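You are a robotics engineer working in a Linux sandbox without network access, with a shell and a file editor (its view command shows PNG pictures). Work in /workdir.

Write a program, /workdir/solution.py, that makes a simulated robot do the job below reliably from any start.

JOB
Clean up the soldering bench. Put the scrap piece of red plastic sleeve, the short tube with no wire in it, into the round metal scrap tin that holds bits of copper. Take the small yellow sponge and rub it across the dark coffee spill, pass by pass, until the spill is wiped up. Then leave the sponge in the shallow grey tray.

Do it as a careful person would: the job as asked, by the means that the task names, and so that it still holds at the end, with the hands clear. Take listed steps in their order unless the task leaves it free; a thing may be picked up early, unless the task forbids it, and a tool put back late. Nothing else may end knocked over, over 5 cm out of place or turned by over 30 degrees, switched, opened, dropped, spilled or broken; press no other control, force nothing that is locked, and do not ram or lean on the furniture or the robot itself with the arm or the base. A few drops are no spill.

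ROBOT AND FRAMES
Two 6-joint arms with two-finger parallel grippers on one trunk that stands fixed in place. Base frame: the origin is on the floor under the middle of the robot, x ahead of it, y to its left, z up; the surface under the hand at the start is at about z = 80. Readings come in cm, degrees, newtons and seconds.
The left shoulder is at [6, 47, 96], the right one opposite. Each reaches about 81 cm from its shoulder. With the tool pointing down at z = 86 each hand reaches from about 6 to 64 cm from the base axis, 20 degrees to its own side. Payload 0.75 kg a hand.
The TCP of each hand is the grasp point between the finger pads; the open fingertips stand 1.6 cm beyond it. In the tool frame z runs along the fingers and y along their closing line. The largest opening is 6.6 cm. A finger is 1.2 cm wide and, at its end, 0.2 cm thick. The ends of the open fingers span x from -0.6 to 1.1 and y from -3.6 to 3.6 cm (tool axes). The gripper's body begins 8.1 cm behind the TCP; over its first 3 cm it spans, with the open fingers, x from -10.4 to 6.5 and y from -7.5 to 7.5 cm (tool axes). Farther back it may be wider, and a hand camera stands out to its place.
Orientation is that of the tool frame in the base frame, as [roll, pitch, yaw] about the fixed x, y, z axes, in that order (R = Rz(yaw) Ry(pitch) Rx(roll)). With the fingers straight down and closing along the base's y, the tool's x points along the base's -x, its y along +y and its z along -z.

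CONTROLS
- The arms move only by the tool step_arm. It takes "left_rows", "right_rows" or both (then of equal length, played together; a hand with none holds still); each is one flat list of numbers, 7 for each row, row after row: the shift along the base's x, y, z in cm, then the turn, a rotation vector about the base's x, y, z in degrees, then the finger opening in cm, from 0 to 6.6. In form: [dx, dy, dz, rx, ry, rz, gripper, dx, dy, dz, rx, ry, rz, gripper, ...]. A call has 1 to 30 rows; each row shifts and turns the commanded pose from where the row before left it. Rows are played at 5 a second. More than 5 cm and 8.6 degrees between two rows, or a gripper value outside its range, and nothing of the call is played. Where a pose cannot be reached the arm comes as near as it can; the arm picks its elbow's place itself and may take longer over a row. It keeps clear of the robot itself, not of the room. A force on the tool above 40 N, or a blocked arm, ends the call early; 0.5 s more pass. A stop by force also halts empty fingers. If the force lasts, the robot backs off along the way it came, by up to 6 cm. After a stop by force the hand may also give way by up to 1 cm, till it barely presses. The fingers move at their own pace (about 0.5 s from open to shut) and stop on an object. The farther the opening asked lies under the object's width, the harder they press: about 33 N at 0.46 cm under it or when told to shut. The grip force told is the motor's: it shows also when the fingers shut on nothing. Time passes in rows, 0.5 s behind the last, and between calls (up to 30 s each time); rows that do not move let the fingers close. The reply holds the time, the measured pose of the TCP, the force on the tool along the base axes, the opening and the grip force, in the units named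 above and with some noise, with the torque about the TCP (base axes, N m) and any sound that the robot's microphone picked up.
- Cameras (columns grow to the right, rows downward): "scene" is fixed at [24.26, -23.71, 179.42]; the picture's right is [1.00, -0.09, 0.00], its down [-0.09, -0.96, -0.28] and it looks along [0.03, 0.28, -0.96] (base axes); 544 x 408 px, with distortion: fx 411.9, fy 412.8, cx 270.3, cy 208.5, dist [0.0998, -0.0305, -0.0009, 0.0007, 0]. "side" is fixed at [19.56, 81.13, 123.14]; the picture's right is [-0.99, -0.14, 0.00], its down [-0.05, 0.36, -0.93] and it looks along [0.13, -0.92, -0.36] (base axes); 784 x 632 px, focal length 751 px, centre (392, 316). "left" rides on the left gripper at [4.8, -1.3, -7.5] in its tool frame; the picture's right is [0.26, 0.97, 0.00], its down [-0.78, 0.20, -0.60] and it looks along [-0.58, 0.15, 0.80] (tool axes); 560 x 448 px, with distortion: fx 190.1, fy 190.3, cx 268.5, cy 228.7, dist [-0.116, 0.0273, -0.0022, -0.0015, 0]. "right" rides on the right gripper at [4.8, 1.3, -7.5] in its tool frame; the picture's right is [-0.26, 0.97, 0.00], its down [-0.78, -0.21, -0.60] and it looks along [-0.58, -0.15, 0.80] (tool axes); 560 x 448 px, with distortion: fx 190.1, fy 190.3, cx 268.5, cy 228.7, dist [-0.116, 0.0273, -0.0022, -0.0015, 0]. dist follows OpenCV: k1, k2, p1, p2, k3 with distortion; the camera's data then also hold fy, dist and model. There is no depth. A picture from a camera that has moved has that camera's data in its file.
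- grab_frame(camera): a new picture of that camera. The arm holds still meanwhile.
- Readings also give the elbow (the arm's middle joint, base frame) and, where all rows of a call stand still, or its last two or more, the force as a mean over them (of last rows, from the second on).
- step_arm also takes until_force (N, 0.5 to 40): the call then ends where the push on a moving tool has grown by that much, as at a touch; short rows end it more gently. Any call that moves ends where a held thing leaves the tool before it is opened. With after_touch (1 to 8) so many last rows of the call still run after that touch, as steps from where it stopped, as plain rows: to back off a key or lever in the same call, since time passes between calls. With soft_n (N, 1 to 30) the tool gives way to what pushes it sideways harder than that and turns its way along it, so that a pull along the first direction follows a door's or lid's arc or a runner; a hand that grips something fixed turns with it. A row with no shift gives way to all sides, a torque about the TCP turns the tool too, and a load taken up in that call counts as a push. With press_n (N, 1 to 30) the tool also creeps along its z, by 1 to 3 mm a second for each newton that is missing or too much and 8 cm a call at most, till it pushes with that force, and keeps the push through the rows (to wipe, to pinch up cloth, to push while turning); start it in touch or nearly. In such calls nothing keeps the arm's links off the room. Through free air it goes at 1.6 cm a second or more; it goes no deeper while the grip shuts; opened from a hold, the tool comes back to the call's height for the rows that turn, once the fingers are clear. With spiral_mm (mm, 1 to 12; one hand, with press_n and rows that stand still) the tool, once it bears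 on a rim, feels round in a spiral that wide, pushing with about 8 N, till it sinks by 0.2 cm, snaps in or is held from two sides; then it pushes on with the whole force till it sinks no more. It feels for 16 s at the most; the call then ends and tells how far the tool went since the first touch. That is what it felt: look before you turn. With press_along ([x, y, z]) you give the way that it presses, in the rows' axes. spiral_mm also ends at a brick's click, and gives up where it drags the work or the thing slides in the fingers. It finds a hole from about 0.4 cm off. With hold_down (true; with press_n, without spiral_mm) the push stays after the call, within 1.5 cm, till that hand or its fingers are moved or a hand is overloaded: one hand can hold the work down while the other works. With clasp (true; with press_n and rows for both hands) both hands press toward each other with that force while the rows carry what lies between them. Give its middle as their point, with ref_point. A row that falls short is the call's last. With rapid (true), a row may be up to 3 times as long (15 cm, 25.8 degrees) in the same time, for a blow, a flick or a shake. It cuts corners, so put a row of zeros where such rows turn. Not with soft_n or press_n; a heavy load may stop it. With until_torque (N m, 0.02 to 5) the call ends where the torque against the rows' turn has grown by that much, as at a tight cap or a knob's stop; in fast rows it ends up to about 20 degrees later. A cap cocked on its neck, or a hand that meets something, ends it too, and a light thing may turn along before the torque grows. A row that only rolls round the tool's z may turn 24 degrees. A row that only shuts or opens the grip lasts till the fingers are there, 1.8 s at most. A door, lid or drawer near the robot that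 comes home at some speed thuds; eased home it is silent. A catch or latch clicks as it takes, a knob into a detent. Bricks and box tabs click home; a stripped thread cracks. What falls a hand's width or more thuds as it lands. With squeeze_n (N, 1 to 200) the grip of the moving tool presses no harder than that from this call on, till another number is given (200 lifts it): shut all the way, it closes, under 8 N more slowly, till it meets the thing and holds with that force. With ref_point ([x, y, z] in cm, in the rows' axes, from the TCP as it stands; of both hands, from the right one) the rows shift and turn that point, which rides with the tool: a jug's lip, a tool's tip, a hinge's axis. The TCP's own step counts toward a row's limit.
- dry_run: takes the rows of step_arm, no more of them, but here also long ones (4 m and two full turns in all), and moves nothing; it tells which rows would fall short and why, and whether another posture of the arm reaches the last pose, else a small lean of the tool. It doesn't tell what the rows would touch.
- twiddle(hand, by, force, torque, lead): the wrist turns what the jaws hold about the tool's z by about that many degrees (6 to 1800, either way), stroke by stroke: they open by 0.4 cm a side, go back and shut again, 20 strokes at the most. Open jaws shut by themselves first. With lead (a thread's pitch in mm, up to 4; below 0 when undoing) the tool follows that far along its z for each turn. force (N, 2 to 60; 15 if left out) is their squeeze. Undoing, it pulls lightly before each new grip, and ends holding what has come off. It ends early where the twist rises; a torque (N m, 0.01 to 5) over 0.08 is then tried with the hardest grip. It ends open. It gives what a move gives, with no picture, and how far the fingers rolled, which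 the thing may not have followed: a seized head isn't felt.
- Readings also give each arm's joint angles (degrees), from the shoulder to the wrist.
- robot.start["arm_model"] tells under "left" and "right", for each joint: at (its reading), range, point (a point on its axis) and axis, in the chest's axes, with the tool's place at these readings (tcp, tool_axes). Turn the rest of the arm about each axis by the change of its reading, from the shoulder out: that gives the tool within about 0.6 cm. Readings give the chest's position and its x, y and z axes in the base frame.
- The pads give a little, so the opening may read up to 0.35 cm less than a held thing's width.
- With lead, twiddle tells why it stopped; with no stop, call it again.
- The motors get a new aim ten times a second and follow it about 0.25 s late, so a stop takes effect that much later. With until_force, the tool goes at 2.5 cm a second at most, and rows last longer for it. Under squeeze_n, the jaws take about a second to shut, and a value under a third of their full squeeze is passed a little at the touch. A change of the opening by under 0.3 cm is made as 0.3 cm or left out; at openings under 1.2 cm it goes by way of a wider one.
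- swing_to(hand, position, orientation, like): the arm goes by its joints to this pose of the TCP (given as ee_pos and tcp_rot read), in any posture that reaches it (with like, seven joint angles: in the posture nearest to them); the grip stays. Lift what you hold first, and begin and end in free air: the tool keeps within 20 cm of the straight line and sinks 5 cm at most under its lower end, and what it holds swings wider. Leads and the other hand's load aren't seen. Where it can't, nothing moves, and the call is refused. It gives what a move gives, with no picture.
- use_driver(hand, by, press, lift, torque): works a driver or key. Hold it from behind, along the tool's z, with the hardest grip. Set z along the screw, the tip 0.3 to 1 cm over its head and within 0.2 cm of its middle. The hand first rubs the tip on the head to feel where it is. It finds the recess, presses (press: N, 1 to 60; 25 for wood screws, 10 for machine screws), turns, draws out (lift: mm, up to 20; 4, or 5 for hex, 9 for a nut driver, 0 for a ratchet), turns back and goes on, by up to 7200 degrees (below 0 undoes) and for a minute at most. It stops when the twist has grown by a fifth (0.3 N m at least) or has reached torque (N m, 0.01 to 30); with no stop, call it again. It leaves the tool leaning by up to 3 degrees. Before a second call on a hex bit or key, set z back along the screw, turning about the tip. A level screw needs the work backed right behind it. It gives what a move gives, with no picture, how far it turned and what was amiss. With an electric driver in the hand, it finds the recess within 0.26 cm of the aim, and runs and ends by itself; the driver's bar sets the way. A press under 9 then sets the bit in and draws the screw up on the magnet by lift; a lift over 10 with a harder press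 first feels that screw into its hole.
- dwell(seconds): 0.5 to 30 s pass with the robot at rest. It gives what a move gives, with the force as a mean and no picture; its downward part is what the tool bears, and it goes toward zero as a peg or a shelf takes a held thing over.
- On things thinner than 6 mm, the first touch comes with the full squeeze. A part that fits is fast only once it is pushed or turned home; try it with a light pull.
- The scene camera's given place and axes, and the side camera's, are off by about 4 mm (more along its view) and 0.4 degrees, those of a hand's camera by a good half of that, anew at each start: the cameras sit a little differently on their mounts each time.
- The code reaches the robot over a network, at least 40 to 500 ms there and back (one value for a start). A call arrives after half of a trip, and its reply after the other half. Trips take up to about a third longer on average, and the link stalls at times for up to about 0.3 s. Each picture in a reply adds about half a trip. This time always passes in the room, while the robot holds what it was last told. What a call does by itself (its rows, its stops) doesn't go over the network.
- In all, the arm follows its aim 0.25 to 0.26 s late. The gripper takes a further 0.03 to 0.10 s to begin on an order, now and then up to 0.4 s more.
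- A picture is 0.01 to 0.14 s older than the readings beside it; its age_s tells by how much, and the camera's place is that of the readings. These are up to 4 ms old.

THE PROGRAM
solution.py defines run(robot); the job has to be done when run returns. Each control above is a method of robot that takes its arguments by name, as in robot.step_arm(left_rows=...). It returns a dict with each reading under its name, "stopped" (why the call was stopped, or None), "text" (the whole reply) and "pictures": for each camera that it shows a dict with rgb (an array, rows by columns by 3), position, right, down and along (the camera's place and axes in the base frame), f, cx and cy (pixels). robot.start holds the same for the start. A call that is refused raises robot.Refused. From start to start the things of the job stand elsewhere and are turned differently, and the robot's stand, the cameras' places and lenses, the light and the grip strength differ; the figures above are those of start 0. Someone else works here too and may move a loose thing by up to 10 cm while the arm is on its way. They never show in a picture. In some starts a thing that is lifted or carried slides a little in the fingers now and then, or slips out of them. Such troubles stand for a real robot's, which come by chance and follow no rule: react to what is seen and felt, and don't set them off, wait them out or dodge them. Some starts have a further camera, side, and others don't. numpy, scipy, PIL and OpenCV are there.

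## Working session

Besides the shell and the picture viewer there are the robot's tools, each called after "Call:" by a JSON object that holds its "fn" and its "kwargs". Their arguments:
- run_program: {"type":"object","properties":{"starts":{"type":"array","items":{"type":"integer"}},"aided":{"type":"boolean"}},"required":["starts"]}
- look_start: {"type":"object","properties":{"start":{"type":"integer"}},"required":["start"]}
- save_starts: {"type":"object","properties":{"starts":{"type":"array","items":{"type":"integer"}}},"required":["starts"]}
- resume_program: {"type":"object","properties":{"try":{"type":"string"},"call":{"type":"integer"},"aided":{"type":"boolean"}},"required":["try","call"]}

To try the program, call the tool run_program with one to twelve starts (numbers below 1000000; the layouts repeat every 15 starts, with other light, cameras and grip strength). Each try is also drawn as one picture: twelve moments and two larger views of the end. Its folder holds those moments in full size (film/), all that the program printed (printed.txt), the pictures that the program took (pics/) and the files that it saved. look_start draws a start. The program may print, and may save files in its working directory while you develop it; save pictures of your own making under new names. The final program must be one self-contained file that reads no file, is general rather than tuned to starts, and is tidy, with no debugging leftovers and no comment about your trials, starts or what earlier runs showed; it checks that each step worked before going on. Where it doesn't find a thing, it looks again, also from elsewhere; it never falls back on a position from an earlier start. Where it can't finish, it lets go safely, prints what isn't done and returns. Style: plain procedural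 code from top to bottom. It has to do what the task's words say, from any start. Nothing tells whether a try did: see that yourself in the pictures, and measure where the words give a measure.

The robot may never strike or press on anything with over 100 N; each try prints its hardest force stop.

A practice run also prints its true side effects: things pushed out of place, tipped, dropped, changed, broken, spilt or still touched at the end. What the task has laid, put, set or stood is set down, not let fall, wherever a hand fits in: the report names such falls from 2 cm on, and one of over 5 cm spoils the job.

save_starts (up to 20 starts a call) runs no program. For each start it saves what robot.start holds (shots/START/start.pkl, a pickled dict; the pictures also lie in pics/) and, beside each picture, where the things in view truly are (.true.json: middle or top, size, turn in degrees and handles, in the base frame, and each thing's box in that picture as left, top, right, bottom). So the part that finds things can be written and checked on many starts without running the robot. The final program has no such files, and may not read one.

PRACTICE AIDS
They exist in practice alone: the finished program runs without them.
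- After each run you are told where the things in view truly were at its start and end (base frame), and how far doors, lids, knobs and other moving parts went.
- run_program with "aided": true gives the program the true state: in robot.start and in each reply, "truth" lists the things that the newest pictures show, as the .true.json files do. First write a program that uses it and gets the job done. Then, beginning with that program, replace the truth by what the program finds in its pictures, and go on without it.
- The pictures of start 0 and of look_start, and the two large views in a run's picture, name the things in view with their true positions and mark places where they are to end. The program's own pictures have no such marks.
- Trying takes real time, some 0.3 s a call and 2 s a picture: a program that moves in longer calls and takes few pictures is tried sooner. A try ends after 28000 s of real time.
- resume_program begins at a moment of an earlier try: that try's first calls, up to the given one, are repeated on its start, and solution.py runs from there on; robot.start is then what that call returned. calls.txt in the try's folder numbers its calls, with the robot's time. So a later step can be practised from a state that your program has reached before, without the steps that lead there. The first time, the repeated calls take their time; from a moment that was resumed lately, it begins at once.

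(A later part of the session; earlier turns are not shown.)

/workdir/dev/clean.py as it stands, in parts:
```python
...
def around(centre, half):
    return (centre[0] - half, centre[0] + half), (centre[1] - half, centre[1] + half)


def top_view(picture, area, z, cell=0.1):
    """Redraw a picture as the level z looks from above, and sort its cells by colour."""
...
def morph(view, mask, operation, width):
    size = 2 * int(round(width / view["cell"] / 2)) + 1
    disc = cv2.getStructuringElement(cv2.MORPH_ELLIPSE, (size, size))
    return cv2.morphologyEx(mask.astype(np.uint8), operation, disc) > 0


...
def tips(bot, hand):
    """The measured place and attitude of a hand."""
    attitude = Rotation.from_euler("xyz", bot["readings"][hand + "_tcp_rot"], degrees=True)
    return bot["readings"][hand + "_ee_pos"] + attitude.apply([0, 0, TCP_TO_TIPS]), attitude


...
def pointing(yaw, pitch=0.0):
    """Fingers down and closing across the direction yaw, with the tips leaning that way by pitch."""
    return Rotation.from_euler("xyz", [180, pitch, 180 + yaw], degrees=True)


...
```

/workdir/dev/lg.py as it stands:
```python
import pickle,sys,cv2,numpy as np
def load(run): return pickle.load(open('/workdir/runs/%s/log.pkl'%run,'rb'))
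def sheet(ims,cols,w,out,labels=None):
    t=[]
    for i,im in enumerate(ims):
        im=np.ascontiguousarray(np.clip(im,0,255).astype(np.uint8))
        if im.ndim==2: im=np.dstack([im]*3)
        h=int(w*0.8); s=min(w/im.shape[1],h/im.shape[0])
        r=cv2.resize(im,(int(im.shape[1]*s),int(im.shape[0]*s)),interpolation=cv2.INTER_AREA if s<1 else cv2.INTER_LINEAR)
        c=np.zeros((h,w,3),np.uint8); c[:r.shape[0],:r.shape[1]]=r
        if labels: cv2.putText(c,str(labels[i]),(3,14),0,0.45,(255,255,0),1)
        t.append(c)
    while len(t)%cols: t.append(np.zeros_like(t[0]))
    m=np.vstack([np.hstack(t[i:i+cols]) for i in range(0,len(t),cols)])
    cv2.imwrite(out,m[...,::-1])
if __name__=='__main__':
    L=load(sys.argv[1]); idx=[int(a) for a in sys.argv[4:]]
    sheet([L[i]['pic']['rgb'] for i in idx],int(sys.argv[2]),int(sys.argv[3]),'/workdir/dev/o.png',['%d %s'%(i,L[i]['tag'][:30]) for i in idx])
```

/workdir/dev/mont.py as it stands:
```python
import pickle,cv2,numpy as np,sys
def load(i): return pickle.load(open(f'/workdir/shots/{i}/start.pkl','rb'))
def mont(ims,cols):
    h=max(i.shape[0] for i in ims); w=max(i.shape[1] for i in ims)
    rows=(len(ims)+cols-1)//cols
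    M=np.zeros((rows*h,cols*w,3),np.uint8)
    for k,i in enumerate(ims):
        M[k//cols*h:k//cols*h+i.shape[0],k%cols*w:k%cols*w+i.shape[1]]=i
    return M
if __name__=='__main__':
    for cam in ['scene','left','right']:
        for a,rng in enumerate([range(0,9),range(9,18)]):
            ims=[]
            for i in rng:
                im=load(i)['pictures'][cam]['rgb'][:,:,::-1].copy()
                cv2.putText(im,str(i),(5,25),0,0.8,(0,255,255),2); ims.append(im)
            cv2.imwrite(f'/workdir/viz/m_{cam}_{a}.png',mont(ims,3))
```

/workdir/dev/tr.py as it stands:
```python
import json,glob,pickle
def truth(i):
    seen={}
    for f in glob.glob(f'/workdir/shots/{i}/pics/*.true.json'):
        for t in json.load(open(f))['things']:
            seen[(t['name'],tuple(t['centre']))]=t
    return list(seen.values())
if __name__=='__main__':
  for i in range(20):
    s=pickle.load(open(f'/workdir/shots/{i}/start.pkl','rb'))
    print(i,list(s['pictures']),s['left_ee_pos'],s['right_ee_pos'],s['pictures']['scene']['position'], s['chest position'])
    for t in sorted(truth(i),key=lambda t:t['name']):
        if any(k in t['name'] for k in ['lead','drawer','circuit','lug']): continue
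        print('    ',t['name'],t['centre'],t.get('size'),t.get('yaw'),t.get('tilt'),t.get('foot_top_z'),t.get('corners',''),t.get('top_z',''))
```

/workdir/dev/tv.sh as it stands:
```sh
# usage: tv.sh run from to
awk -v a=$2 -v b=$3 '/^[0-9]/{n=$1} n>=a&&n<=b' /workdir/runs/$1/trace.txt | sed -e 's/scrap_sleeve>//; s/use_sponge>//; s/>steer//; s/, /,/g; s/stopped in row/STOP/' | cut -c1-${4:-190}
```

Call:
{"fn": "run_program", "kwargs": {"starts": [11,0], "aided": true}}

```text
start 11: the program ran to its end; ended at 3060 s after 1843 calls; force stops 0; side effects: none; picture: runs/010_start11/film.png
truly, at the start (base frame, cm): insulating sleeve middle [46.7, -2.0, 80.7], turned -94.0 degrees; scrap tin middle [41.2, -23.6, 82.5], turned 167.0 degrees; tip sponge middle [57.0, 24.0, 80.9]; cooling tray middle [38.0, 33.0, 83.0], turned 0.0 degrees; copper cable lug middle [41.4, -22.4, 80.9], turned 167.0 degrees; copper cable lug middle [40.9, -24.8, 80.9], turned 167.0 degrees; unstripped lead middle [56.2, -20.0, 80.8], turned -92.0 degrees; circuit board middle [57.1, -3.0, 80.7], turned -90.0 degrees; unstripped lead middle [59.9, -20.2, 80.8], turned -90.0 degrees; circuit board middle [56.9, 8.1, 80.7], turned -89.0 degrees; sample bench second drawer middle [40.2, -13.3, 66.6], slid to 0.0 (shut 0.0, open 32.0); unstripped lead middle [64.0, -20.1, 80.8], turned -89.0 degrees; stripped lead middle [64.5, -1.0, 80.8], turned -87.0 degrees; unstripped lead middle [67.9, -20.1, 80.8], turned -94.0 degrees; terminated lead middle [56.0, -40.1, 80.8], turned -90.0 degrees; terminated lead middle [60.2, -40.0, 80.8], turned -92.0 degrees
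truly, at the end (base frame, cm): insulating sleeve middle [40.6, -24.3, 81.9], turned -147.0 degrees; scrap tin middle [40.8, -23.9, 82.5], turned 166.0 degrees; tip sponge middle [57.2, 24.1, 80.9]; cooling tray middle [38.0, 33.0, 83.0], turned 0.0 degrees; long-nose pliers middle [33.8, 55.3, 80.7], turned -82.0 degrees; copper cable lug middle [40.5, -25.4, 80.9], turned 166.0 degrees; ribbon jumper middle [55.8, -59.9, 80.4], turned -91.0 degrees; copper cable lug middle [41.0, -22.7, 80.9], turned 166.0 degrees; terminated lead middle [56.0, -40.1, 80.8], turned -90.0 degrees
truly, parts that move: sample bench second drawer slides from 0 (shut) to 320 (open) mm: 0 at the start, 0 to 0 on the way, 0 at the end; soldering station temp dial turns from 0 (shut) to 140 (open) degrees: 70 at the start, 70 to 70 on the way, 70 at the end; sample bench first drawer slides from 0 (shut) to 320 (open) mm: 0 at the start, 0 to 0 on the way, 0 at the end; soldering station power switch turns from -7 (shut) to 7 (open) degrees: -7 at the start, -7 to -7 on the way, -7 at the end
stopped in row 6 (left hand): the held thing left the tool; the commanded pose is now the measured one
STOP 1355 use_sponge>wipe_spill>rub>steer stopped in row 9 (left hand): the held thing left the tool; the commanded pose is now the measured one
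STOP 1379 use_sponge>wipe_spill>rub>steer stopped in row 4 (left hand): the held thing left the tool; the commanded pose is now the measured one
STOP 1385 use_sponge>wipe_spill>rub>steer stopped in row 9 (left hand): the held thing left the tool; the commanded pose is now the measured one
STOP 1391 use_sponge>wipe_spill>rub>steer stopped in row 6 (left hand): the held thing left the tool; the commanded pose is now the measured one
STOP 1395 use_sponge>wipe_spill>rub>steer stopped in row 8 (left hand): the held thing left the tool; the commanded pose is now the measured one
STOP 1421 use_sponge>wipe_spill>rub>steer stopped in row 13 (left hand): the held thing left the tool; the commanded pose is now the measured one
STOP 1465 use_sponge>wipe_spill>rub>steer stopped in row 3 (left hand): the held thing left the tool; the commanded pose is now the measured one
STOP 1635 use_sponge>wipe_spill>rub>steer stopped in row 6 (left hand): the held thing left the tool; the commanded pose is now the measured one
STOP 1712 use_sponge>wipe_spill>rub>steer stopped in row 6 (left hand): the held thing left the tool; the commanded pose is now the measured one
STOP 1718 use_sponge>wipe_spill>rub>steer stopped in row 7 (left hand): the held thing left the tool; the commanded pose is now the measured one
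STOP 1729 use_sponge>wipe_spill>rub>steer stopped in row 9 (left hand): the held thing left the tool; the commanded pose is now the measured one
STOP 1756 use_sponge>wipe_spill>rub>steer stopped in row 5 (left hand): the held thing left the tool; the commanded pose is now the measured one
STOP 1762 use_sponge>wipe_spill>rub>steer stopped in row 8 (left hand): the held thing left the tool; the commanded pose is now the measured one
STOP 1768 use_sponge>wipe_spill>rub>steer stopped in row 6 (left hand): the held thing left the tool; the commanded pose is now the measured one
STOP 1774 use_sponge>wipe_spill>rub>steer stopped in row 8 (left hand): the held thing left the tool; the commanded pose is now the measured one
STOP 1814 use_sponge>wipe_spill>rub>steer stopped in row 7 (left hand): the held thing left the tool; the commanded pose is now the measured one
Not done: the spill is not wiped up
Not done: the sponge is not in the tray

start 0: the program did not end by itself; ended at 3224 s after 1785 calls; force stops 0; side effects: tip sponge is still touched; picture: runs/010_start0/film.png
truly, at the start (base frame, cm): insulating sleeve middle [43.6, -22.6, 80.7], turned -60.0 degrees; scrap tin middle [29.9, -26.8, 82.5], turned 165.0 degrees; tip sponge middle [52.0, 19.0, 80.9]; cooling tray middle [33.0, 28.0, 83.0], turned 0.0 degrees; insulating tape roll middle [31.0, 29.0, 80.9], turned -147.0 degrees; copper cable lug middle [30.1, -25.6, 80.9], turned 165.0 degrees; copper cable lug middle [29.5, -28.0, 80.9], turned 165.0 degrees; circuit board middle [52.1, -8.0, 80.7], turned -90.0 degrees; unstripped lead middle [51.2, -25.0, 80.8], turned -92.0 degrees; circuit board middle [51.9, 3.1, 80.7], turned -89.0 degrees; unstripped lead middle [54.9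, -25.2, 80.8], turned -90.0 degrees; stripped lead middle [59.5, -6.0, 80.8], turned -87.0 degrees; unstripped lead middle [59.0, -25.1, 80.8], turned -89.0 degrees; sample bench second drawer middle [35.2, -18.3, 66.6], slid to 0.0 (shut 0.0, open 32.0); sample bench first drawer middle [35.2, 31.2, 66.6], slid to 0.0 (shut 0.0, open 32.0); unstripped lead middle [62.9, -25.1, 80.8], turned -94.0 degrees
truly, at the end (base frame, cm): insulating sleeve middle [29.7, -27.3, 81.9], turned -143.0 degrees; scrap tin middle [29.9, -26.8, 82.5], turned 165.0 degrees; tip sponge middle [36.9, 8.5, 80.9]; cooling tray middle [33.0, 28.0, 83.0], turned 0.0 degrees; circuit board middle [51.9, 3.1, 80.7], turned -89.0 degrees; insulating tape roll middle [31.0, 29.0, 80.9], turned -147.0 degrees; circuit board middle [52.1, -8.0, 80.7], turned -90.0 degrees; stripped lead middle [59.5, -6.0, 80.8], turned -87.0 degrees; sample bench first drawer middle [35.2, 31.2, 66.6], slid to 0.0 (shut 0.0, open 32.0); sample bench second drawer middle [35.2, -18.3, 66.6], slid to 0.0 (shut 0.0, open 32.0); unstripped lead middle [51.2, -25.0, 80.8], turned -92.0 degrees; soldering iron cord middle [70.8, 15.1, 81.0]; brass wool tip cleaner middle [69.0, -4.0, 81.6], turned -90.0 degrees; copper cable lug middle [30.1, -25.6, 80.9], turned 165.0 degrees; unstripped lead middle [54.9, -25.2, 80.8], turned -90.0 degrees; copper cable lug middle [29.4, -28.4, 80.9], turned 166.0 degrees
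truly, parts that move: sample bench second drawer slides from 0 (shut) to 320 (open) mm: 0 at the start, 0 to 0 on the way, 0 at the end; sample bench first drawer slides from 0 (shut) to 320 (open) mm: 0 at the start, 0 to 0 on the way, 0 at the end; soldering station temp dial turns from 0 (shut) to 140 (open) degrees: 70 at the start, 70 to 70 on the way, 70 at the end
STOP 287 use_sponge>wipe_spill>rub>steer stopped in row 5 (left hand): the held thing left the tool; the commanded pose is now the measured one
STOP 314 use_sponge>wipe_spill>rub>steer stopped in row 4 (left hand): the held thing left the tool; the commanded pose is now the measured one
STOP 315 use_sponge>wipe_spill>rub>steer stopped in row 5 (left hand): the held thing left the tool; the commanded pose is now the measured one
STOP 321 use_sponge>wipe_spill>rub>steer stopped in row 6 (left hand): the held thing left the tool; the commanded pose is now the measured one
STOP 332 use_sponge>wipe_spill>rub>steer stopped in row 5 (left hand): the held thing left the tool; the commanded pose is now the measured one
STOP 835 use_sponge>wipe_spill>rub>steer stopped in row 9 (left hand): the held thing left the tool; the commanded pose is now the measured one
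STOP 1306 use_sponge>wipe_spill>rub>feel_down stopped in row 1 (left hand): the held thing left the tool; the commanded pose is now the measured one
```

```bash
cd /workdir; for r in 010_start11 010_start0; do grep -E "spill_remains|find_spill" runs/$r/trace.txt | head -12 | cut -c1-110| tr '\n' ';'; echo; grep PIC runs/$r/trace.txt | sed -n 12,22p | tr '\n' ';'; echo; ls runs/$r; done; python3 dev/lg.py 010_start11 3 420 14 15 16
```

```text
     find_spill {'centre': [38.24, 9.11], 'angle': 85.94, 'length': 6.93, 'width': 5.48, 'free': 1.0};     find_spill None;     spill_remains None;     spill_remains None;     spill_remains None;     spill_remains None;     spill_remains None;     spill_remains None;     find_spill None;     spill_remains None;     spill_remains None;     spill_remains None;
63 PIC 11 left;67 PIC 12 left;90 PIC 13 left;93 PIC 14 left;133 PIC 15 left;172 PIC 16 left;214 PIC 17 left;254 PIC 18 left;294 PIC 19 left;337 PIC 20 left;356 PIC 21 scene;
calls.txt
film
film.png
log.pkl
pics
printed.txt
solution.py
trace.txt
     find_spill {'centre': [34.24, 2.96], 'angle': 85.31, 'length': 7.16, 'width': 5.72, 'free': 1.0};     find_spill None;     spill_remains None;     spill_remains None;     spill_remains None;     spill_remains None;     spill_remains None;     spill_remains None;     find_spill None;     spill_remains None;     spill_remains None;     spill_remains None;
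63 PIC 11 left;67 PIC 12 left;87 PIC 13 left;92 PIC 14 left;133 PIC 15 left;174 PIC 16 left;214 PIC 17 left;254 PIC 18 left;296 PIC 19 left;341 PIC 20 left;360 PIC 21 scene;
calls.txt
film
film.png
pics
printed.txt
solution.py
trace.txt
```

View /workdir/dev/o.png

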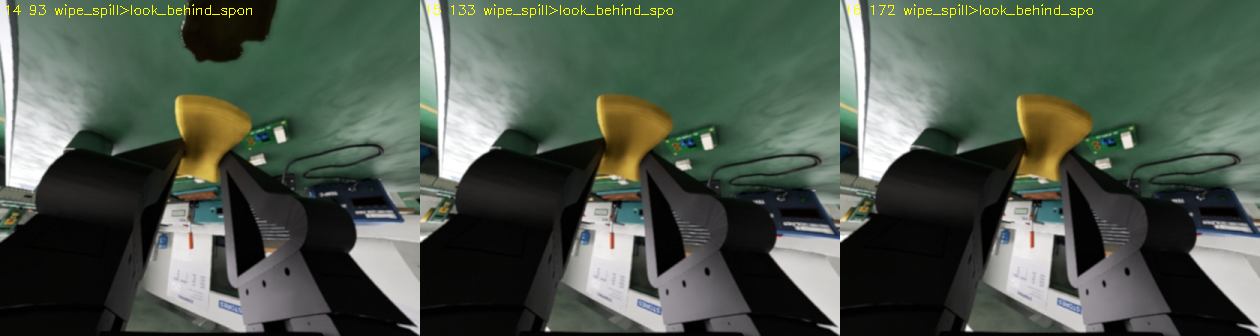

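```bash
cd /workdir; for r in runs/*; do echo $r $(stat -c '%y' $r/solution.py $r/calls.txt $r/film.png $r/trace.txt 2>/dev/null | cut -c9-19) $(wc -l < $r/calls.txt) $(tail -1 $r/calls.txt | cut -c1-60); done; ls -l --time-style=full-iso runs/010_start0/pics | awk '{print $7,$9}' | cut -c1-8,19- | grep png | head -30 | tr '\n' ';'; echo; head -5 runs/010_start0/calls.txt | cut -c1-200; ls -l --time-style=full-iso solution.py dev/clean.py
```

```text
runs/002_start0 30 13:27:53 01 00:00:00 01 00:00:00 39 39 53.4 s step_arm
runs/003_start0 30 13:33:18 01 00:00:00 01 00:00:00 5 5 10.6 s grab_frame
runs/004_start0 30 13:37:16 01 00:00:00 01 00:00:00 89 89 111.8 s grab_frame
runs/005_start0 30 13:50:38 01 00:00:00 01 00:00:00 97 97 122.7 s grab_frame
runs/006_start0 30 14:07:29 01 00:00:00 01 00:00:00 141 141 236.6 s grab_frame
runs/009_start11 30 15:06:41 01 00:00:00 01 00:00:00 30 17:42:20 1015 1015 1321.9 s grab_frame
runs/010_start0 30 18:01:53 01 00:00:00 01 00:00:00 31 01:48:09 1785 1785 3224.4 s step_arm
runs/010_start11 30 18:01:53 01 00:00:00 01 00:00:00 31 01:32:12 1843 1843 3060.1 s grab_frame
00:00:00 000_left.png;00:00:00 000_right.png;00:00:00 000_scene.png;00:00:00 000_side.png;00:00:00 004_scene.png;00:00:00 005_scene.png;00:00:00 007_right.png;00:00:00 014_right.png;00:00:00 018_right.png;00:00:00 040_right.png;00:00:00 044_right.png;00:00:00 065_scene.png;00:00:00 066_scene.png;00:00:00 067_scene.png;00:00:00 070_left.png;00:00:00 076_left.png;00:00:00 080_left.png;00:00:00 1005_left.png;00:00:00 1024_scene.png;00:00:00 1026_left.png;00:00:00 1030_left.png;00:00:00 1034_left.png;00:00:00 104_left.png;00:00:00 1055_left.png;00:00:00 1060_left.png;00:00:00 1100_left.png;00:00:00 110_left.png;00:00:00 1141_left.png;00:00:00 1181_left.png;00:00:00 1221_left.png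;
1 3.1 s step_arm
2 6.8 s step_arm
3 7.1 s grab_frame
4 7.8 s grab_frame
5 12.7 s step_arm
-rw-r--r-- 1 agent agent 29117 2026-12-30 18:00:32.558637732 +0000 dev/clean.py
-rw-r--r-- 1 agent agent 31552 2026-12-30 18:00:32.560943653 +0000 solution.py
```

```bash
cd /workdir; cat > dev/t_vis.py <<'EOF'
import sys; sys.path.insert(0,'/workdir/dev')
from lg import *
from clean import *
L=load('009_start11'); e=L[15]; p=e['pic']
place,att=tips({'readings':e['readings']},'left')
ims=[];lab=[]
for pitch,z in ((15,92),(0,92),(15,96),(0,97)):
    R=pointing(0,pitch)*att.inv()
    q={**p,**{a:R.apply(p[a]) for a in('right','down','along','behind_fingers')},'position':R.apply(p['position']-place)+[0,0,z]}
    v=top_view(q,around((0,0),24),80,cell=0.2)
    vis=v['clear']&~morph(v,v['yellow'],cv2.MORPH_DILATE,2.0)
    d=cv2.distanceTransform(vis.astype(np.uint8),cv2.DIST_L2,5)*0.2
    out=[]
    for half in (v['xy'][...,1]>0,v['xy'][...,1]<0):
        b=np.unravel_index(np.argmax(d*half),d.shape); out.append((v['xy'][b].round(1).tolist(),round(float(d[b]),1)))
    print(pitch,z,out)
    im=v['rgb']*(0.35+0.65*vis[...,None]); im[::25,:]+=25; im[:,::25]+=25; im[120,:]=200; im[:,120]=200
    ims.append(im[::-1,::-1]); lab.append((pitch,z))
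sheet(ims,4,330,'/workdir/dev/o.png',lab)
EOF
python3 dev/t_vis.py
```

```text
15 92 [([-2.4, 15.8], 8.1), ([1.6, -11.0], 6.6)]
0 92 [([-5.4, 17.8], 9.5), ([-2.2, -10.8], 6.4)]
15 96 [([0.2, 21.4], 10.9), ([3.2, -12.8], 7.9)]
0 97 [([-6.0, 22.2], 12.0), ([-1.8, -12.6], 7.9)]
```

View /workdir/dev/o.png

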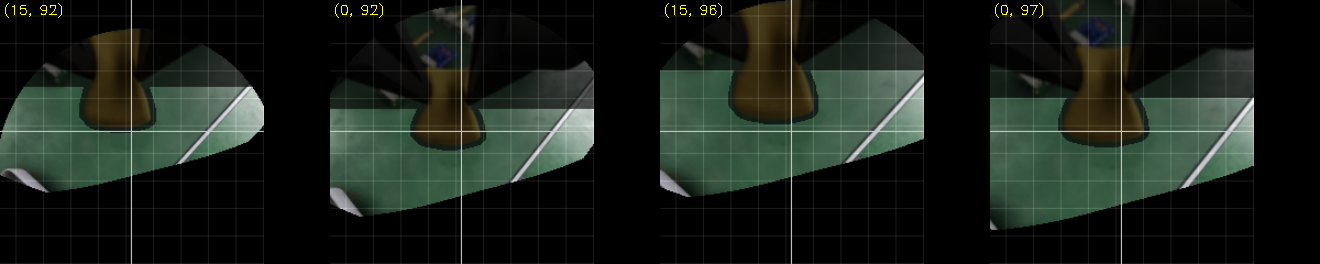

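```bash
cd /workdir; cat > dev/t_fp.py <<'EOF'
import sys,json; sys.path.insert(0,'/workdir/dev')
from lg import *
from clean import *
from mont import load as ls
from tr import truth
def resid(p,c):
    v=top_view(p,around(c,10),80)
    vis=morph(v,v['clear']&~morph(v,v['yellow'],cv2.MORPH_DILATE,2.0),cv2.MORPH_ERODE,0.6)
    r=np.linalg.norm(v['xy']-c,axis=-1)
    if vis[r<5].mean()<0.95: return None
    logs=np.log(cv2.GaussianBlur(v['rgb'],(0,0),1.5)+2); tint=logs[...,0]-logs[...,2]
    pl=(v['xy']-c)/10; tr=np.dstack([np.ones_like(tint),pl,pl**2,pl.prod(-1)]); b=vis&v['bench']
    tint=tint-tr@np.linalg.lstsq(tr[b],tint[b],rcond=None)[0]
    sh=logs[...,1]-tr@np.linalg.lstsq(tr[b],logs[b,1],rcond=None)[0]
    m=vis&(r<6); k=np.ones((3,3),np.uint8)
    return cv2.erode(tint,k)[m].max(),cv2.dilate(sh,k)[m].min(),v,tint,sh
out=[];bad=[]
for i in range(60):
    s=ls(i); T=truth(i); T0={t['name']:t for t in T}
    sp=np.array(T0['tip sponge']['centre'][:2])
    for h in ('left','right'):
        p=dict(s['pictures'][h]); place,att=tips({'readings':s},h)
        p['behind_fingers']=np.cross(att.apply([0,1,0]),place+att.apply([0.9,0,0])-p['position'])
        for d in ((-18,-28),(-22,-30),(-20,-3),(-13,-26),(-10,-6)):
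            c=sp+d
            if any(np.linalg.norm(c-T0[n]['centre'][:2])<11.5 for n in('insulating sleeve','scrap tin','tip sponge')) or c[0]<31 or d==(-20,-3): continue
            r=resid(p,c)
            if r: out.append((r[0],r[1])); bad.append((r[0],i,h,r))
out=np.array(out); print(len(out),'tint',np.percentile(out[:,0],[50,75,90,97,100]).round(3),'shade',np.percentile(out[:,1],[50,25,10,3,0]).round(2))
bad.sort(key=lambda b:-b[0]); B=bad[:4]+sorted(bad,key=lambda b:b[3][1])[:4]
sheet([b[3][2]['rgb']*1.5 for b in B]+[np.dstack([128+b[3][3]*800,128+b[3][4]*300,128+0*b[3][3]]) for b in B],8,170,'/workdir/dev/o.png',['%d%s %.2f %.2f'%(b[1],b[2][0],b[0],b[3][1]) for b in B]*2)
EOF
python3 dev/t_fp.py
```

```text
30 tint [0.044 0.057 0.079 0.129 0.377] shade [-0.11 -0.17 -0.39 -1.15 -1.34]
```

View /workdir/dev/o.png

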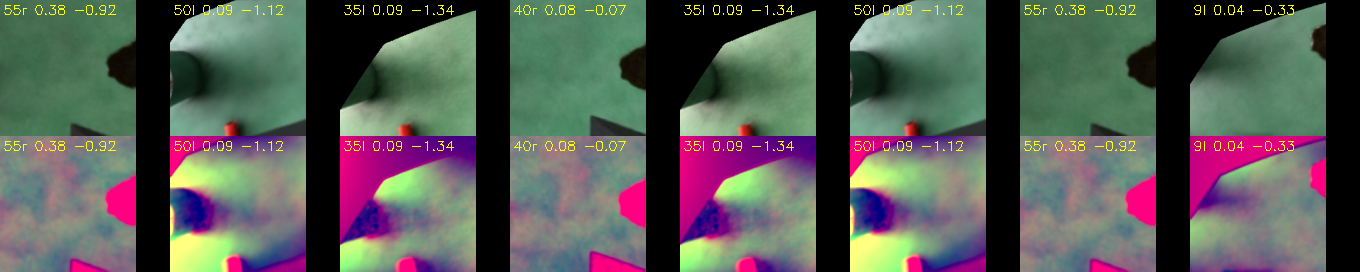

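```bash
cd /workdir; python3 - <<'EOF'
import re,numpy as np,collections
for r in ('010_start11','010_start0','009_start11'):
    G=collections.defaultdict(list); offs=[]; fd=[]; F=[]
    for l in open(f'runs/{r}/trace.txt'):
        m=re.match(r'(\d+) t(\d+) (\S+) \w d .* F \[(.*?)\] o ([\d.]+) g ([-\d.]+)(.*)',l)
        if m and 'wipe_spill' in m[3]:
            k='stop' if 'left the tool' in m[7] else 'rub' if m[3].endswith('rub>steer') or m[3].endswith('>rub') else 'air' if 'travel' in m[3] else 'other'
            G[k].append(float(m[6])); 
            if k=='rub': F.append(float(m[4].split(',')[2]))
        if 'held_offset' in l: offs.append(l.split()[1][:5])
        if l.strip().startswith('feel_down'): fd.append(l.split()[1][:5])
    print(r,{k:(len(v),np.percentile(v,[0,2,50,100]).round(1).tolist()) for k,v in G.items()},'Fz',np.percentile(F,[0,10,50,90,100]).round(1))
    print('  offs',' '.join(offs)); print('  fd',' '.join(fd))
EOF
bash dev/tv.sh 010_start0 64 135 120 | grep -v truth | sed -e 's/\[[-0-9.]*,[-0-9.]*,[-0-9.]*\] F/F/; s/take_sponge>//; s/wipe_spill>//' | awk 'NR%1==0' | sed -n '1,200p' | grep -E "PIC|find_|rub l|grip|feel_down [0-9]" | head -50
```

```text
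010_start11 {'air': (198, [1.6, 1.8, 2.6, 3.5]), 'other': (493, [1.8, 2.0, 3.0, 4.6]), 'rub': (684, [1.6, 2.3, 3.0, 4.1]), 'stop': (55, [2.5, 2.6, 3.2, 4.0])} Fz [-4.6 -0.9  1.6  3.3  5.2]
  offs -0.40 -0.50 -0.75 -0.65 -0.75 -0.75 -0.65 -0.75 -0.65 -0.05 -0.45 -0.55 -0.45 -0.55 -0.55 -0.45 -0.45 -0.75 -0.75 -0.85 -0.85 -0.85 -0.85 -0.45 -0.55 -0.55 -0.55 -0.45 -0.45 -0.45 -0.15 -0.35 -0.45 -0.45 -0.45 -0.45 -0.45 -0.75 -0.75 -0.85 -0.85 -0.85 -0.85 -0.75
  fd 80.33 81.52 80.42 80.53 80.48 80.46 80.53 80.57 80.46 80.38 80.39 80.47 80.46 80.44 80.47 80.45 80.46 80.39 80.38 80.66 80.64 80.60 80.52 80.63 80.56 80.49 80.41 80.70 80.63 80.57 80.56 80.51 80.44 80.42 80.38 80.47 80.45 80.45 80.45 80.44 80.46 80.37 80.39 80.62 80.52 80.64 80.46 80.46 80.47 80.38
010_start0 {'air': (194, [1.7, 1.9, 2.7, 3.8]), 'other': (540, [1.7, 2.1, 3.1, 4.7]), 'rub': (661, [1.9, 2.5, 3.2, 5.2]), 'stop': (7, [2.6, 2.6, 3.1, 4.4])} Fz [-1.9  0.5  2.3  3.7  5.5]
  offs -1.42 -1.42 -0.55 -0.65 -0.45 -0.55 -0.35 -0.35 -0.35 0.049 -0.35 -0.15 -0.25 -0.05 -0.15 -0.15 -0.25 -0.55 -0.45 -0.35 -0.45 -0.35 -0.45 -0.15 -0.15 -0.15 -0.15 -0.05 -0.15 -0.05 -0.15 -0.55 -0.55 -0.45 -0.45 -0.45 -0.35 -0.25 -0.45 -0.35 -0.25 -0.25 -0.15
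  fd 80.05 81.45 80.33 80.39 80.28 80.30 80.29 80.28 80.25 80.33 80.31 80.29 80.23 80.25 80.25 80.24 80.24 80.26 80.29 80.42 80.34 80.26 80.32 80.30 80.27 80.32 80.30 80.29 80.24 80.25 80.25 80.26 80.24 80.25 80.30 80.41 80.30 80.31 80.34 80.31 80.27 80.33 80.31 80.49 80.27 80.34 80.27 80.28
009_start11 {'air': (111, [2.0, 2.0, 2.6, 3.6]), 'other': (298, [2.0, 2.3, 3.2, 4.9]), 'rub': (185, [2.4, 2.6, 3.3, 4.4]), 'stop': (11, [2.8, 2.8, 3.2, 4.1])} Fz [-7.4 -3.4 -0.2  3.   5. ]
  offs -0.54 -1.05 -0.89 -0.92 -0.87 -1.00 -0.87 -0.54 -0.93 -0.88 -1.02 -0.88 -0.27 -0.70 -0.79 -0.76 -0.86 -0.41 -0.58 -0.39 -0.71 -0.65 -0.54 -0.78 -0.73 -0.84 -0.76 -0.48 -0.63 -0.64 -0.69 -0.68
  fd 80.78 81.75 80.40 80.57 80.56 80.54 80.59 80.51 80.37 80.61 80.52 80.57 80.54 80.46 80.39 80.46 80.45 80.44 80.45 80.38 80.39 80.51 80.43 80.44 80.45 80.38 80.38 80.55 80.56 80.57 80.61 80.62 80.38 80.46 80.45 80.43 80.46 80.35
67 PIC 12 left
     find_sponge {'centre': [52.01,18.95],'angle': 101.31,'length': 6.22,'width': 4.59,'free': 0.98}
     feel_down 80.33452809353858
84 t103 grip l d [0.0,0.0,0.0] tip [52.03,18.86,80.9] F [-10.6,3.5,3.0] o 2.47 g 2.5  
87 PIC 13 left
92 PIC 14 left
     find_spill None
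     feel_down 80.3927556947078
110 t134 rub l d [10.29,6.85,0.11] tip [41.26,3.11,80.3] F [-11.8,12.7,1.8] o 2.49 g 3.7 
111 t137 rub l d [-9.81,-6.64,0.1] tip [32.08,-3.03,80.47] F [-7.2,17.1,2.2] o 2.49 g 2.9 
112 t140 rub l d [9.8,6.18,0.07] tip [41.34,2.92,80.41] F [-12.7,11.7,2.5] o 2.49 g 3.2  
113 t144 rub l d [-9.87,-6.45,0.1] tip [32.12,-3.31,80.61] F [-7.9,18.0,2.8] o 2.49 g 3.1 
114 t145 rub l d [-1.77,1.54,-0.06] tip [30.65,-1.96,80.25] F [11.4,-17.6,4.0] o 2.49 g 3.
115 t148 rub l d [10.1,6.87,0.1] tip [39.57,4.55,80.22] F [-4.9,1.0,0.4] o 2.47 g 2.6  
116 t152 rub l d [-9.25,-6.32,0.1] tip [31.13,-1.13,80.57] F [-6.4,15.2,2.0] o 2.49 g 3.1 
117 t155 rub l d [9.62,6.04,-0.03] tip [40.27,4.56,80.59] F [-10.2,9.7,1.6] o 2.49 g 3.0  
118 t158 rub l d [-9.92,-6.34,-0.04] tip [30.76,-1.54,80.72] F [-7.4,16.7,2.6] o 2.49 g 3.
119 t159 rub l d [-1.53,1.52,-0.17] tip [29.58,-0.4,80.27] F [10.4,-14.6,2.0] o 2.49 g 3.0
120 t163 rub l d [10.05,7.05,0.1] tip [38.54,6.39,80.25] F [-2.1,-1.5,-0.4] o 2.49 g 3.9 
121 t166 rub l d [-9.34,-6.41,0.1] tip [29.83,0.74,80.57] F [-5.3,12.8,0.4] o 2.49 g 3.7  
122 t169 rub l d [9.8,5.92,-0.03] tip [39.22,6.29,80.94] F [-11.4,12.4,2.7] o 2.47 g 3.2  
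123 t172 rub l d [-9.99,-6.31,-0.39] tip [29.83,0.19,80.66] F [-5.5,15.3,3.7] o 2.49 g 2.7
124 t174 rub l d [-1.73,1.54,-0.11] tip [28.42,1.3,80.26] F [9.8,-15.2,3.2] o 2.49 g 4.0 
125 t177 rub l d [10.08,7.1,0.1] tip [37.5,8.14,80.22] F [-1.9,-2.9,0.7] o 2.49 g 3.5  
126 t180 rub l d [-9.42,-6.41,0.1] tip [28.78,2.48,80.57] F [-4.6,13.5,1.6] o 2.49 g 3.5  
127 t183 rub l d [9.72,5.92,-0.03] tip [37.96,8.06,80.73] F [-9.9,9.8,2.2] o 2.47 g 3.5  
128 t186 rub l d [-9.87,-6.33,-0.18] tip [28.75,2.0,80.63] F [-5.9,14.7,3.1] o 2.49 g 3.2 
133 PIC 15 left
```

```bash
cd /workdir; bash dev/tv.sh 010_start0 3 62 135 | sed -e 's/take_sleeve>//; s/straddle>//; s/ o 3.*//' | grep -v "feel_down r d \[0.0,0.0,-0.2" | cut -c1-128 | grep -v park; python3 - <<'EOF'
import sys; sys.path.insert(0,'/workdir/dev')
from lg import *
sheet([cv2.imread('/workdir/runs/010_start0/pics/%s_right.png'%n)[40:330,110:450,::-1] for n in ('014','018','040','044')],4,320,'/workdir/dev/o.png')
EOF
```

```text
3 PIC 0 scene
     find_tin {'centre': [30.0,-27.7],'score': 0.9599999785423279,'red_area': 0.0}
     truth [('sleeve',[43.6,-22.6,80.7],-60.0,0),('tin',[29.9,-26.8,82.5],165.0,0),('sponge',[52.0,19.0,80.9],None,None),('tray'
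4 PIC 1 scene
     find_sleeve {'centre': [43.78,-23.63],'angle': 119.7,'length': 5.91,'width': 1.45,'free': 0.93}
5 t13 travel>glide r d [18.54,28.33,-12.42] tip [43.18,-24.02,94.0] [179.0,0.9,-60.9] F [-14.8,-9.9,-5.1]
     truth [('sleeve',[43.6,-22.6,80.7],-60.0,0),('tin',[29.9,-26.8,82.5],165.0,0),('sponge',[52.0,19.0,80.9],None,None),('tray'
6 PIC 2 right
     find_sleeve {'centre': [43.6,-23.41],'angle': 122.56,'length': 5.95,'width': 1.42,'free': 1.0}
7 t15 lower r d [0.26,0.44,-4.0] tip [43.88,-23.33,90.55] [-179.9,0.4,-58.4] F [2.9,1.2,7.4]
8 t16 lower r d [-0.2,-0.05,-2.13] tip [43.6,-23.36,88.37] [-179.8,0.2,-57.7] F [4.0,1.3,6.4]
9 t17 lower r d [-0.0,-0.03,-0.82] tip [43.62,-23.34,87.53] [-179.8,0.2,-57.7] F [3.5,1.9,6.4]
10 t18 lower r d [-0.02,-0.04,-0.53] tip [43.57,-23.37,86.98] [-180.0,0.2,-57.4] F [0.2,1.0,6.1]
     truth [('sleeve',[43.6,-22.6,80.7],-60.0,0),('tin',[29.9,-26.8,82.5],165.0,0),('sponge',[52.0,19.0,80.9],None,None),('tray'
11 PIC 3 right
     find_sleeve {'centre': [43.58,-23.01],'angle': 123.03,'length': 5.96,'width': 1.39,'free': 1.0}
12 t20 lower r d [0.01,0.25,-2.09] tip [43.57,-23.24,84.96] [-180.0,0.0,-57.0] F [3.8,0.9,6.9]
13 t21 lower r d [0.01,0.16,-0.88] tip [43.62,-23.07,84.1] [-180.0,0.0,-56.9] F [3.5,1.6,6.0]
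14 t22 lower r d [-0.03,0.04,-0.6] tip [43.62,-23.03,83.5] [-180.0,0.0,-56.9] F [4.3,1.6,6.3]
     truth [('sleeve',[43.6,-22.6,80.7],-60.0,0),('tin',[29.9,-26.8,82.5],165.0,0),('sponge',[52.0,19.0,80.9],None,None),('tray'
15 PIC 4 right
     find_sleeve {'centre': [43.56,-22.86],'angle': 123.12,'length': 6.0,'width': 1.38,'free': 1.0}
16 t23 lower r d [-0.04,0.12,-1.26] tip [43.58,-22.88,82.2] [-180.0,0.0,-56.9] F [4.2,1.3,5.9]
17 t24 lower r d [-0.01,0.01,-0.8] tip [43.53,-22.9,81.44] [-180.0,0.0,-56.9] F [4.0,1.2,7.3]
26 t33 feel_down r d [0.0,0.0,0.8] tip [43.48,-22.84,80.05] [180.0,-0.1,-56.8] F [1.9,1.1,3.1]
     feel_down 80.05000487387377
27 t36 grip r d [0.0,0.0,0.0] tip [43.35,-22.99,80.0] [179.5,-0.3,-56.8] F [2.1,0.5,3.7] o 1.29 g 10.3  
28 t38 rise r d [0.0,0.0,8.4] tip [42.91,-23.31,86.69] [177.2,-0.3,-56.9] F [-1.8,-1.0,-10.0] o 1.29 g 10.2  
29 t39 rise r d [0.27,0.2,1.71] tip [43.4,-22.98,88.44] [178.8,-0.3,-56.8] F [-1.3,-2.8,-9.7] o 1.29 g 10.0  
30 t40 set_in_tin>carry>travel>rise r d [0.0,0.0,1.46] tip [43.42,-22.94,89.93] [178.9,-0.4,-56.9] F [-0.6,-1.4,-9.8] o 1.29 g 1
31 t44 set_in_tin>carry>travel>glide r d [-13.44,-4.79,-0.43] tip [30.43,-27.62,90.8] [-177.2,-1.8,-140.7] F [12.4,8.0,-0.5] o 1
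32 t45 set_in_tin>carry>travel>glide r d [-0.42,-0.17,-1.3] tip [29.89,-27.72,89.56] [-179.5,0.1,-141.3] F [10.7,10.9,-1.1] o 1.
     truth [('sleeve',[29.5,-27.3,90.2],-145.0,2),('tin',[29.9,-26.8,82.5],165.0,0),('sponge',[52.0,19.0,80.9],None,None),('tray
33 PIC 5 right
     held_offset -1.4210854715202004e-14
     find_tin {'centre': [30.1,-27.5],'score': 0.550000011920929,'red_area': 13.93}
34 t46 set_in_tin>lower r d [0.15,0.15,-1.84] tip [30.08,-27.43,88.72] [-180.0,1.8,-141.6] F [2.9,1.5,8.1] o 1.29 g 10.2  
35 t48 set_in_tin>lower r d [0.04,-0.03,-1.33] tip [30.02,-27.45,87.43] [179.7,0.6,-141.0] F [1.4,2.5,8.1] o 1.29 g 10.0  
36 t49 set_in_tin>lower r d [0.06,-0.02,-0.93] tip [30.12,-27.38,86.49] [179.7,0.3,-141.1] F [2.0,1.7,7.0] o 1.29 g 10.2  
     truth [('sleeve',[29.8,-27.0,87.1],-145.0,3),('tin',[29.9,-26.8,82.5],165.0,0),('sponge',[52.0,19.0,80.9],None,None),('tray
37 PIC 6 right
     held_offset -1.4210854715202004e-14
     find_tin {'centre': [30.0,-27.4],'score': 0.47999998927116394,'red_area': 11.47}
38 t50 set_in_tin>lower r d [-0.08,-0.01,-2.21] tip [30.07,-27.49,84.27] [-180.0,-0.2,-141.7] F [2.2,0.7,6.9] o 1.29 g 10.1  
39 t51 set_in_tin>lower r d [-0.05,0.06,-0.88] tip [30.07,-27.46,83.39] [-179.7,0.1,-141.3] F [3.0,1.4,8.3] o 1.29 g 9.9  
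40 t52 set_in_tin>lower r d [-0.04,0.04,-0.59] tip [30.05,-27.39,82.84] [-179.7,0.1,-141.2] F [3.0,0.7,8.6] o 1.29 g 10.3  
49 t61 set_in_tin>feel_down r d [0.0,0.0,0.8] tip [29.75,-27.49,81.46] [-179.9,-0.6,-141.2] F [-4.1,-4.6,0.0] o 1.29 g 10.1  
     feel_down 81.45001218467142
     set_in_tin True
50 t62 let_go>grip r d [0.0,0.0,0.0] tip [29.7,-27.48,81.48] [-180.0,-0.7,-141.3] F [-2.9,-2.5,-0.3] o 2.3 g 0.1  
51 t64 let_go>rise r d [0.0,0.0,12.92] tip [29.62,-27.59,93.44] [180.0,-2.3,-141.3] F [-0.2,0.5,-9.8] o 2.3 g 0.1  
52 t66 let_go>rise r d [0.03,0.06,0.96] tip [29.7,-27.55,94.49] [-180.0,-1.1,-141.3] F [1.4,0.8,-10.0] o 2.3 g 0.0  
     truth [('sleeve',[29.7,-27.3,81.9],-143.0,13),('tin',[29.9,-26.8,82.5],165.0,0),('sponge',[52.0,19.0,80.9],None,None),('tra
54 PIC 7 scene
     find_tin {'centre': [30.0,-27.7],'score': 0.9599999785423279,'red_area': 9.49}
     scrap_sleeve True
     truth [('sleeve',[29.7,-27.3,81.9],-143.0,13),('tin',[29.9,-26.8,82.5],165.0,0),('sponge',[52.0,19.0,80.9],None,None),('tra
55 PIC 8 scene
     find_spill {'centre': [34.24,2.96],'angle': 85.31,'length': 7.16,'width': 5.72,'free': 1.0}
     truth [('sleeve',[29.7,-27.3,81.9],-143.0,13),('tin',[29.9,-26.8,82.5],165.0,0),('sponge',[52.0,19.0,80.9],None,None),('tra
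56 PIC 9 scene
     find_sponge {'centre': [52.11,17.71],'angle': 101.31,'length': 6.55,'width': 5.04,'free': 1.0}
     find_tray {'centre': [32.4,26.6],'angle': 0,'score': 0.6399999856948853}
     find_tin {'centre': [30.0,-27.7],'score': 0.9599999785423279,'red_area': 9.49}
57 t76 take_sponge>travel>glide l d [27.08,-33.8,-12.61] tip [51.89,18.33,93.54] [-179.5,14.9,101.8] F [-18.0,9.3,-4.7] o 6.59
     truth [('sleeve',[29.7,-27.3,81.9],-143.0,13),('tin',[29.9,-26.8,82.5],165.0,0),('sponge',[52.0,19.0,80.9],None,None),('tra
58 PIC 10 left
     find_sponge {'centre': [51.7,19.18],'angle': 101.0,'length': 6.11,'width': 4.57,'free': 1.0}
59 t78 take_sponge>lower l d [-0.14,0.59,-3.93] tip [51.82,18.51,89.92] [180.0,15.4,100.7] F [3.2,-2.5,6.0] o 6.59 g 0.1  
60 t79 take_sponge>lower l d [-0.08,0.46,-1.75] tip [51.77,18.81,88.34] [179.9,15.2,100.5] F [1.8,-1.9,7.1] o 6.59 g 0.1  
61 t80 take_sponge>lower l d [-0.05,0.25,-0.8] tip [51.8,19.11,87.53] [179.9,15.0,100.9] F [1.8,-2.5,5.8] o 6.59 g 0.0  
62 t81 take_sponge>lower l d [-0.07,0.04,-0.53] tip [51.71,19.26,86.98] [179.9,14.9,101.0] F [2.3,-1.0,5.8] o 6.59 g 0.0  
     truth [('sleeve',[29.7,-27.3,81.9],-143.0,13),('tin',[29.9,-26.8,82.5],165.0,0),('sponge',[52.0,19.0,80.9],None,None),('tra
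```

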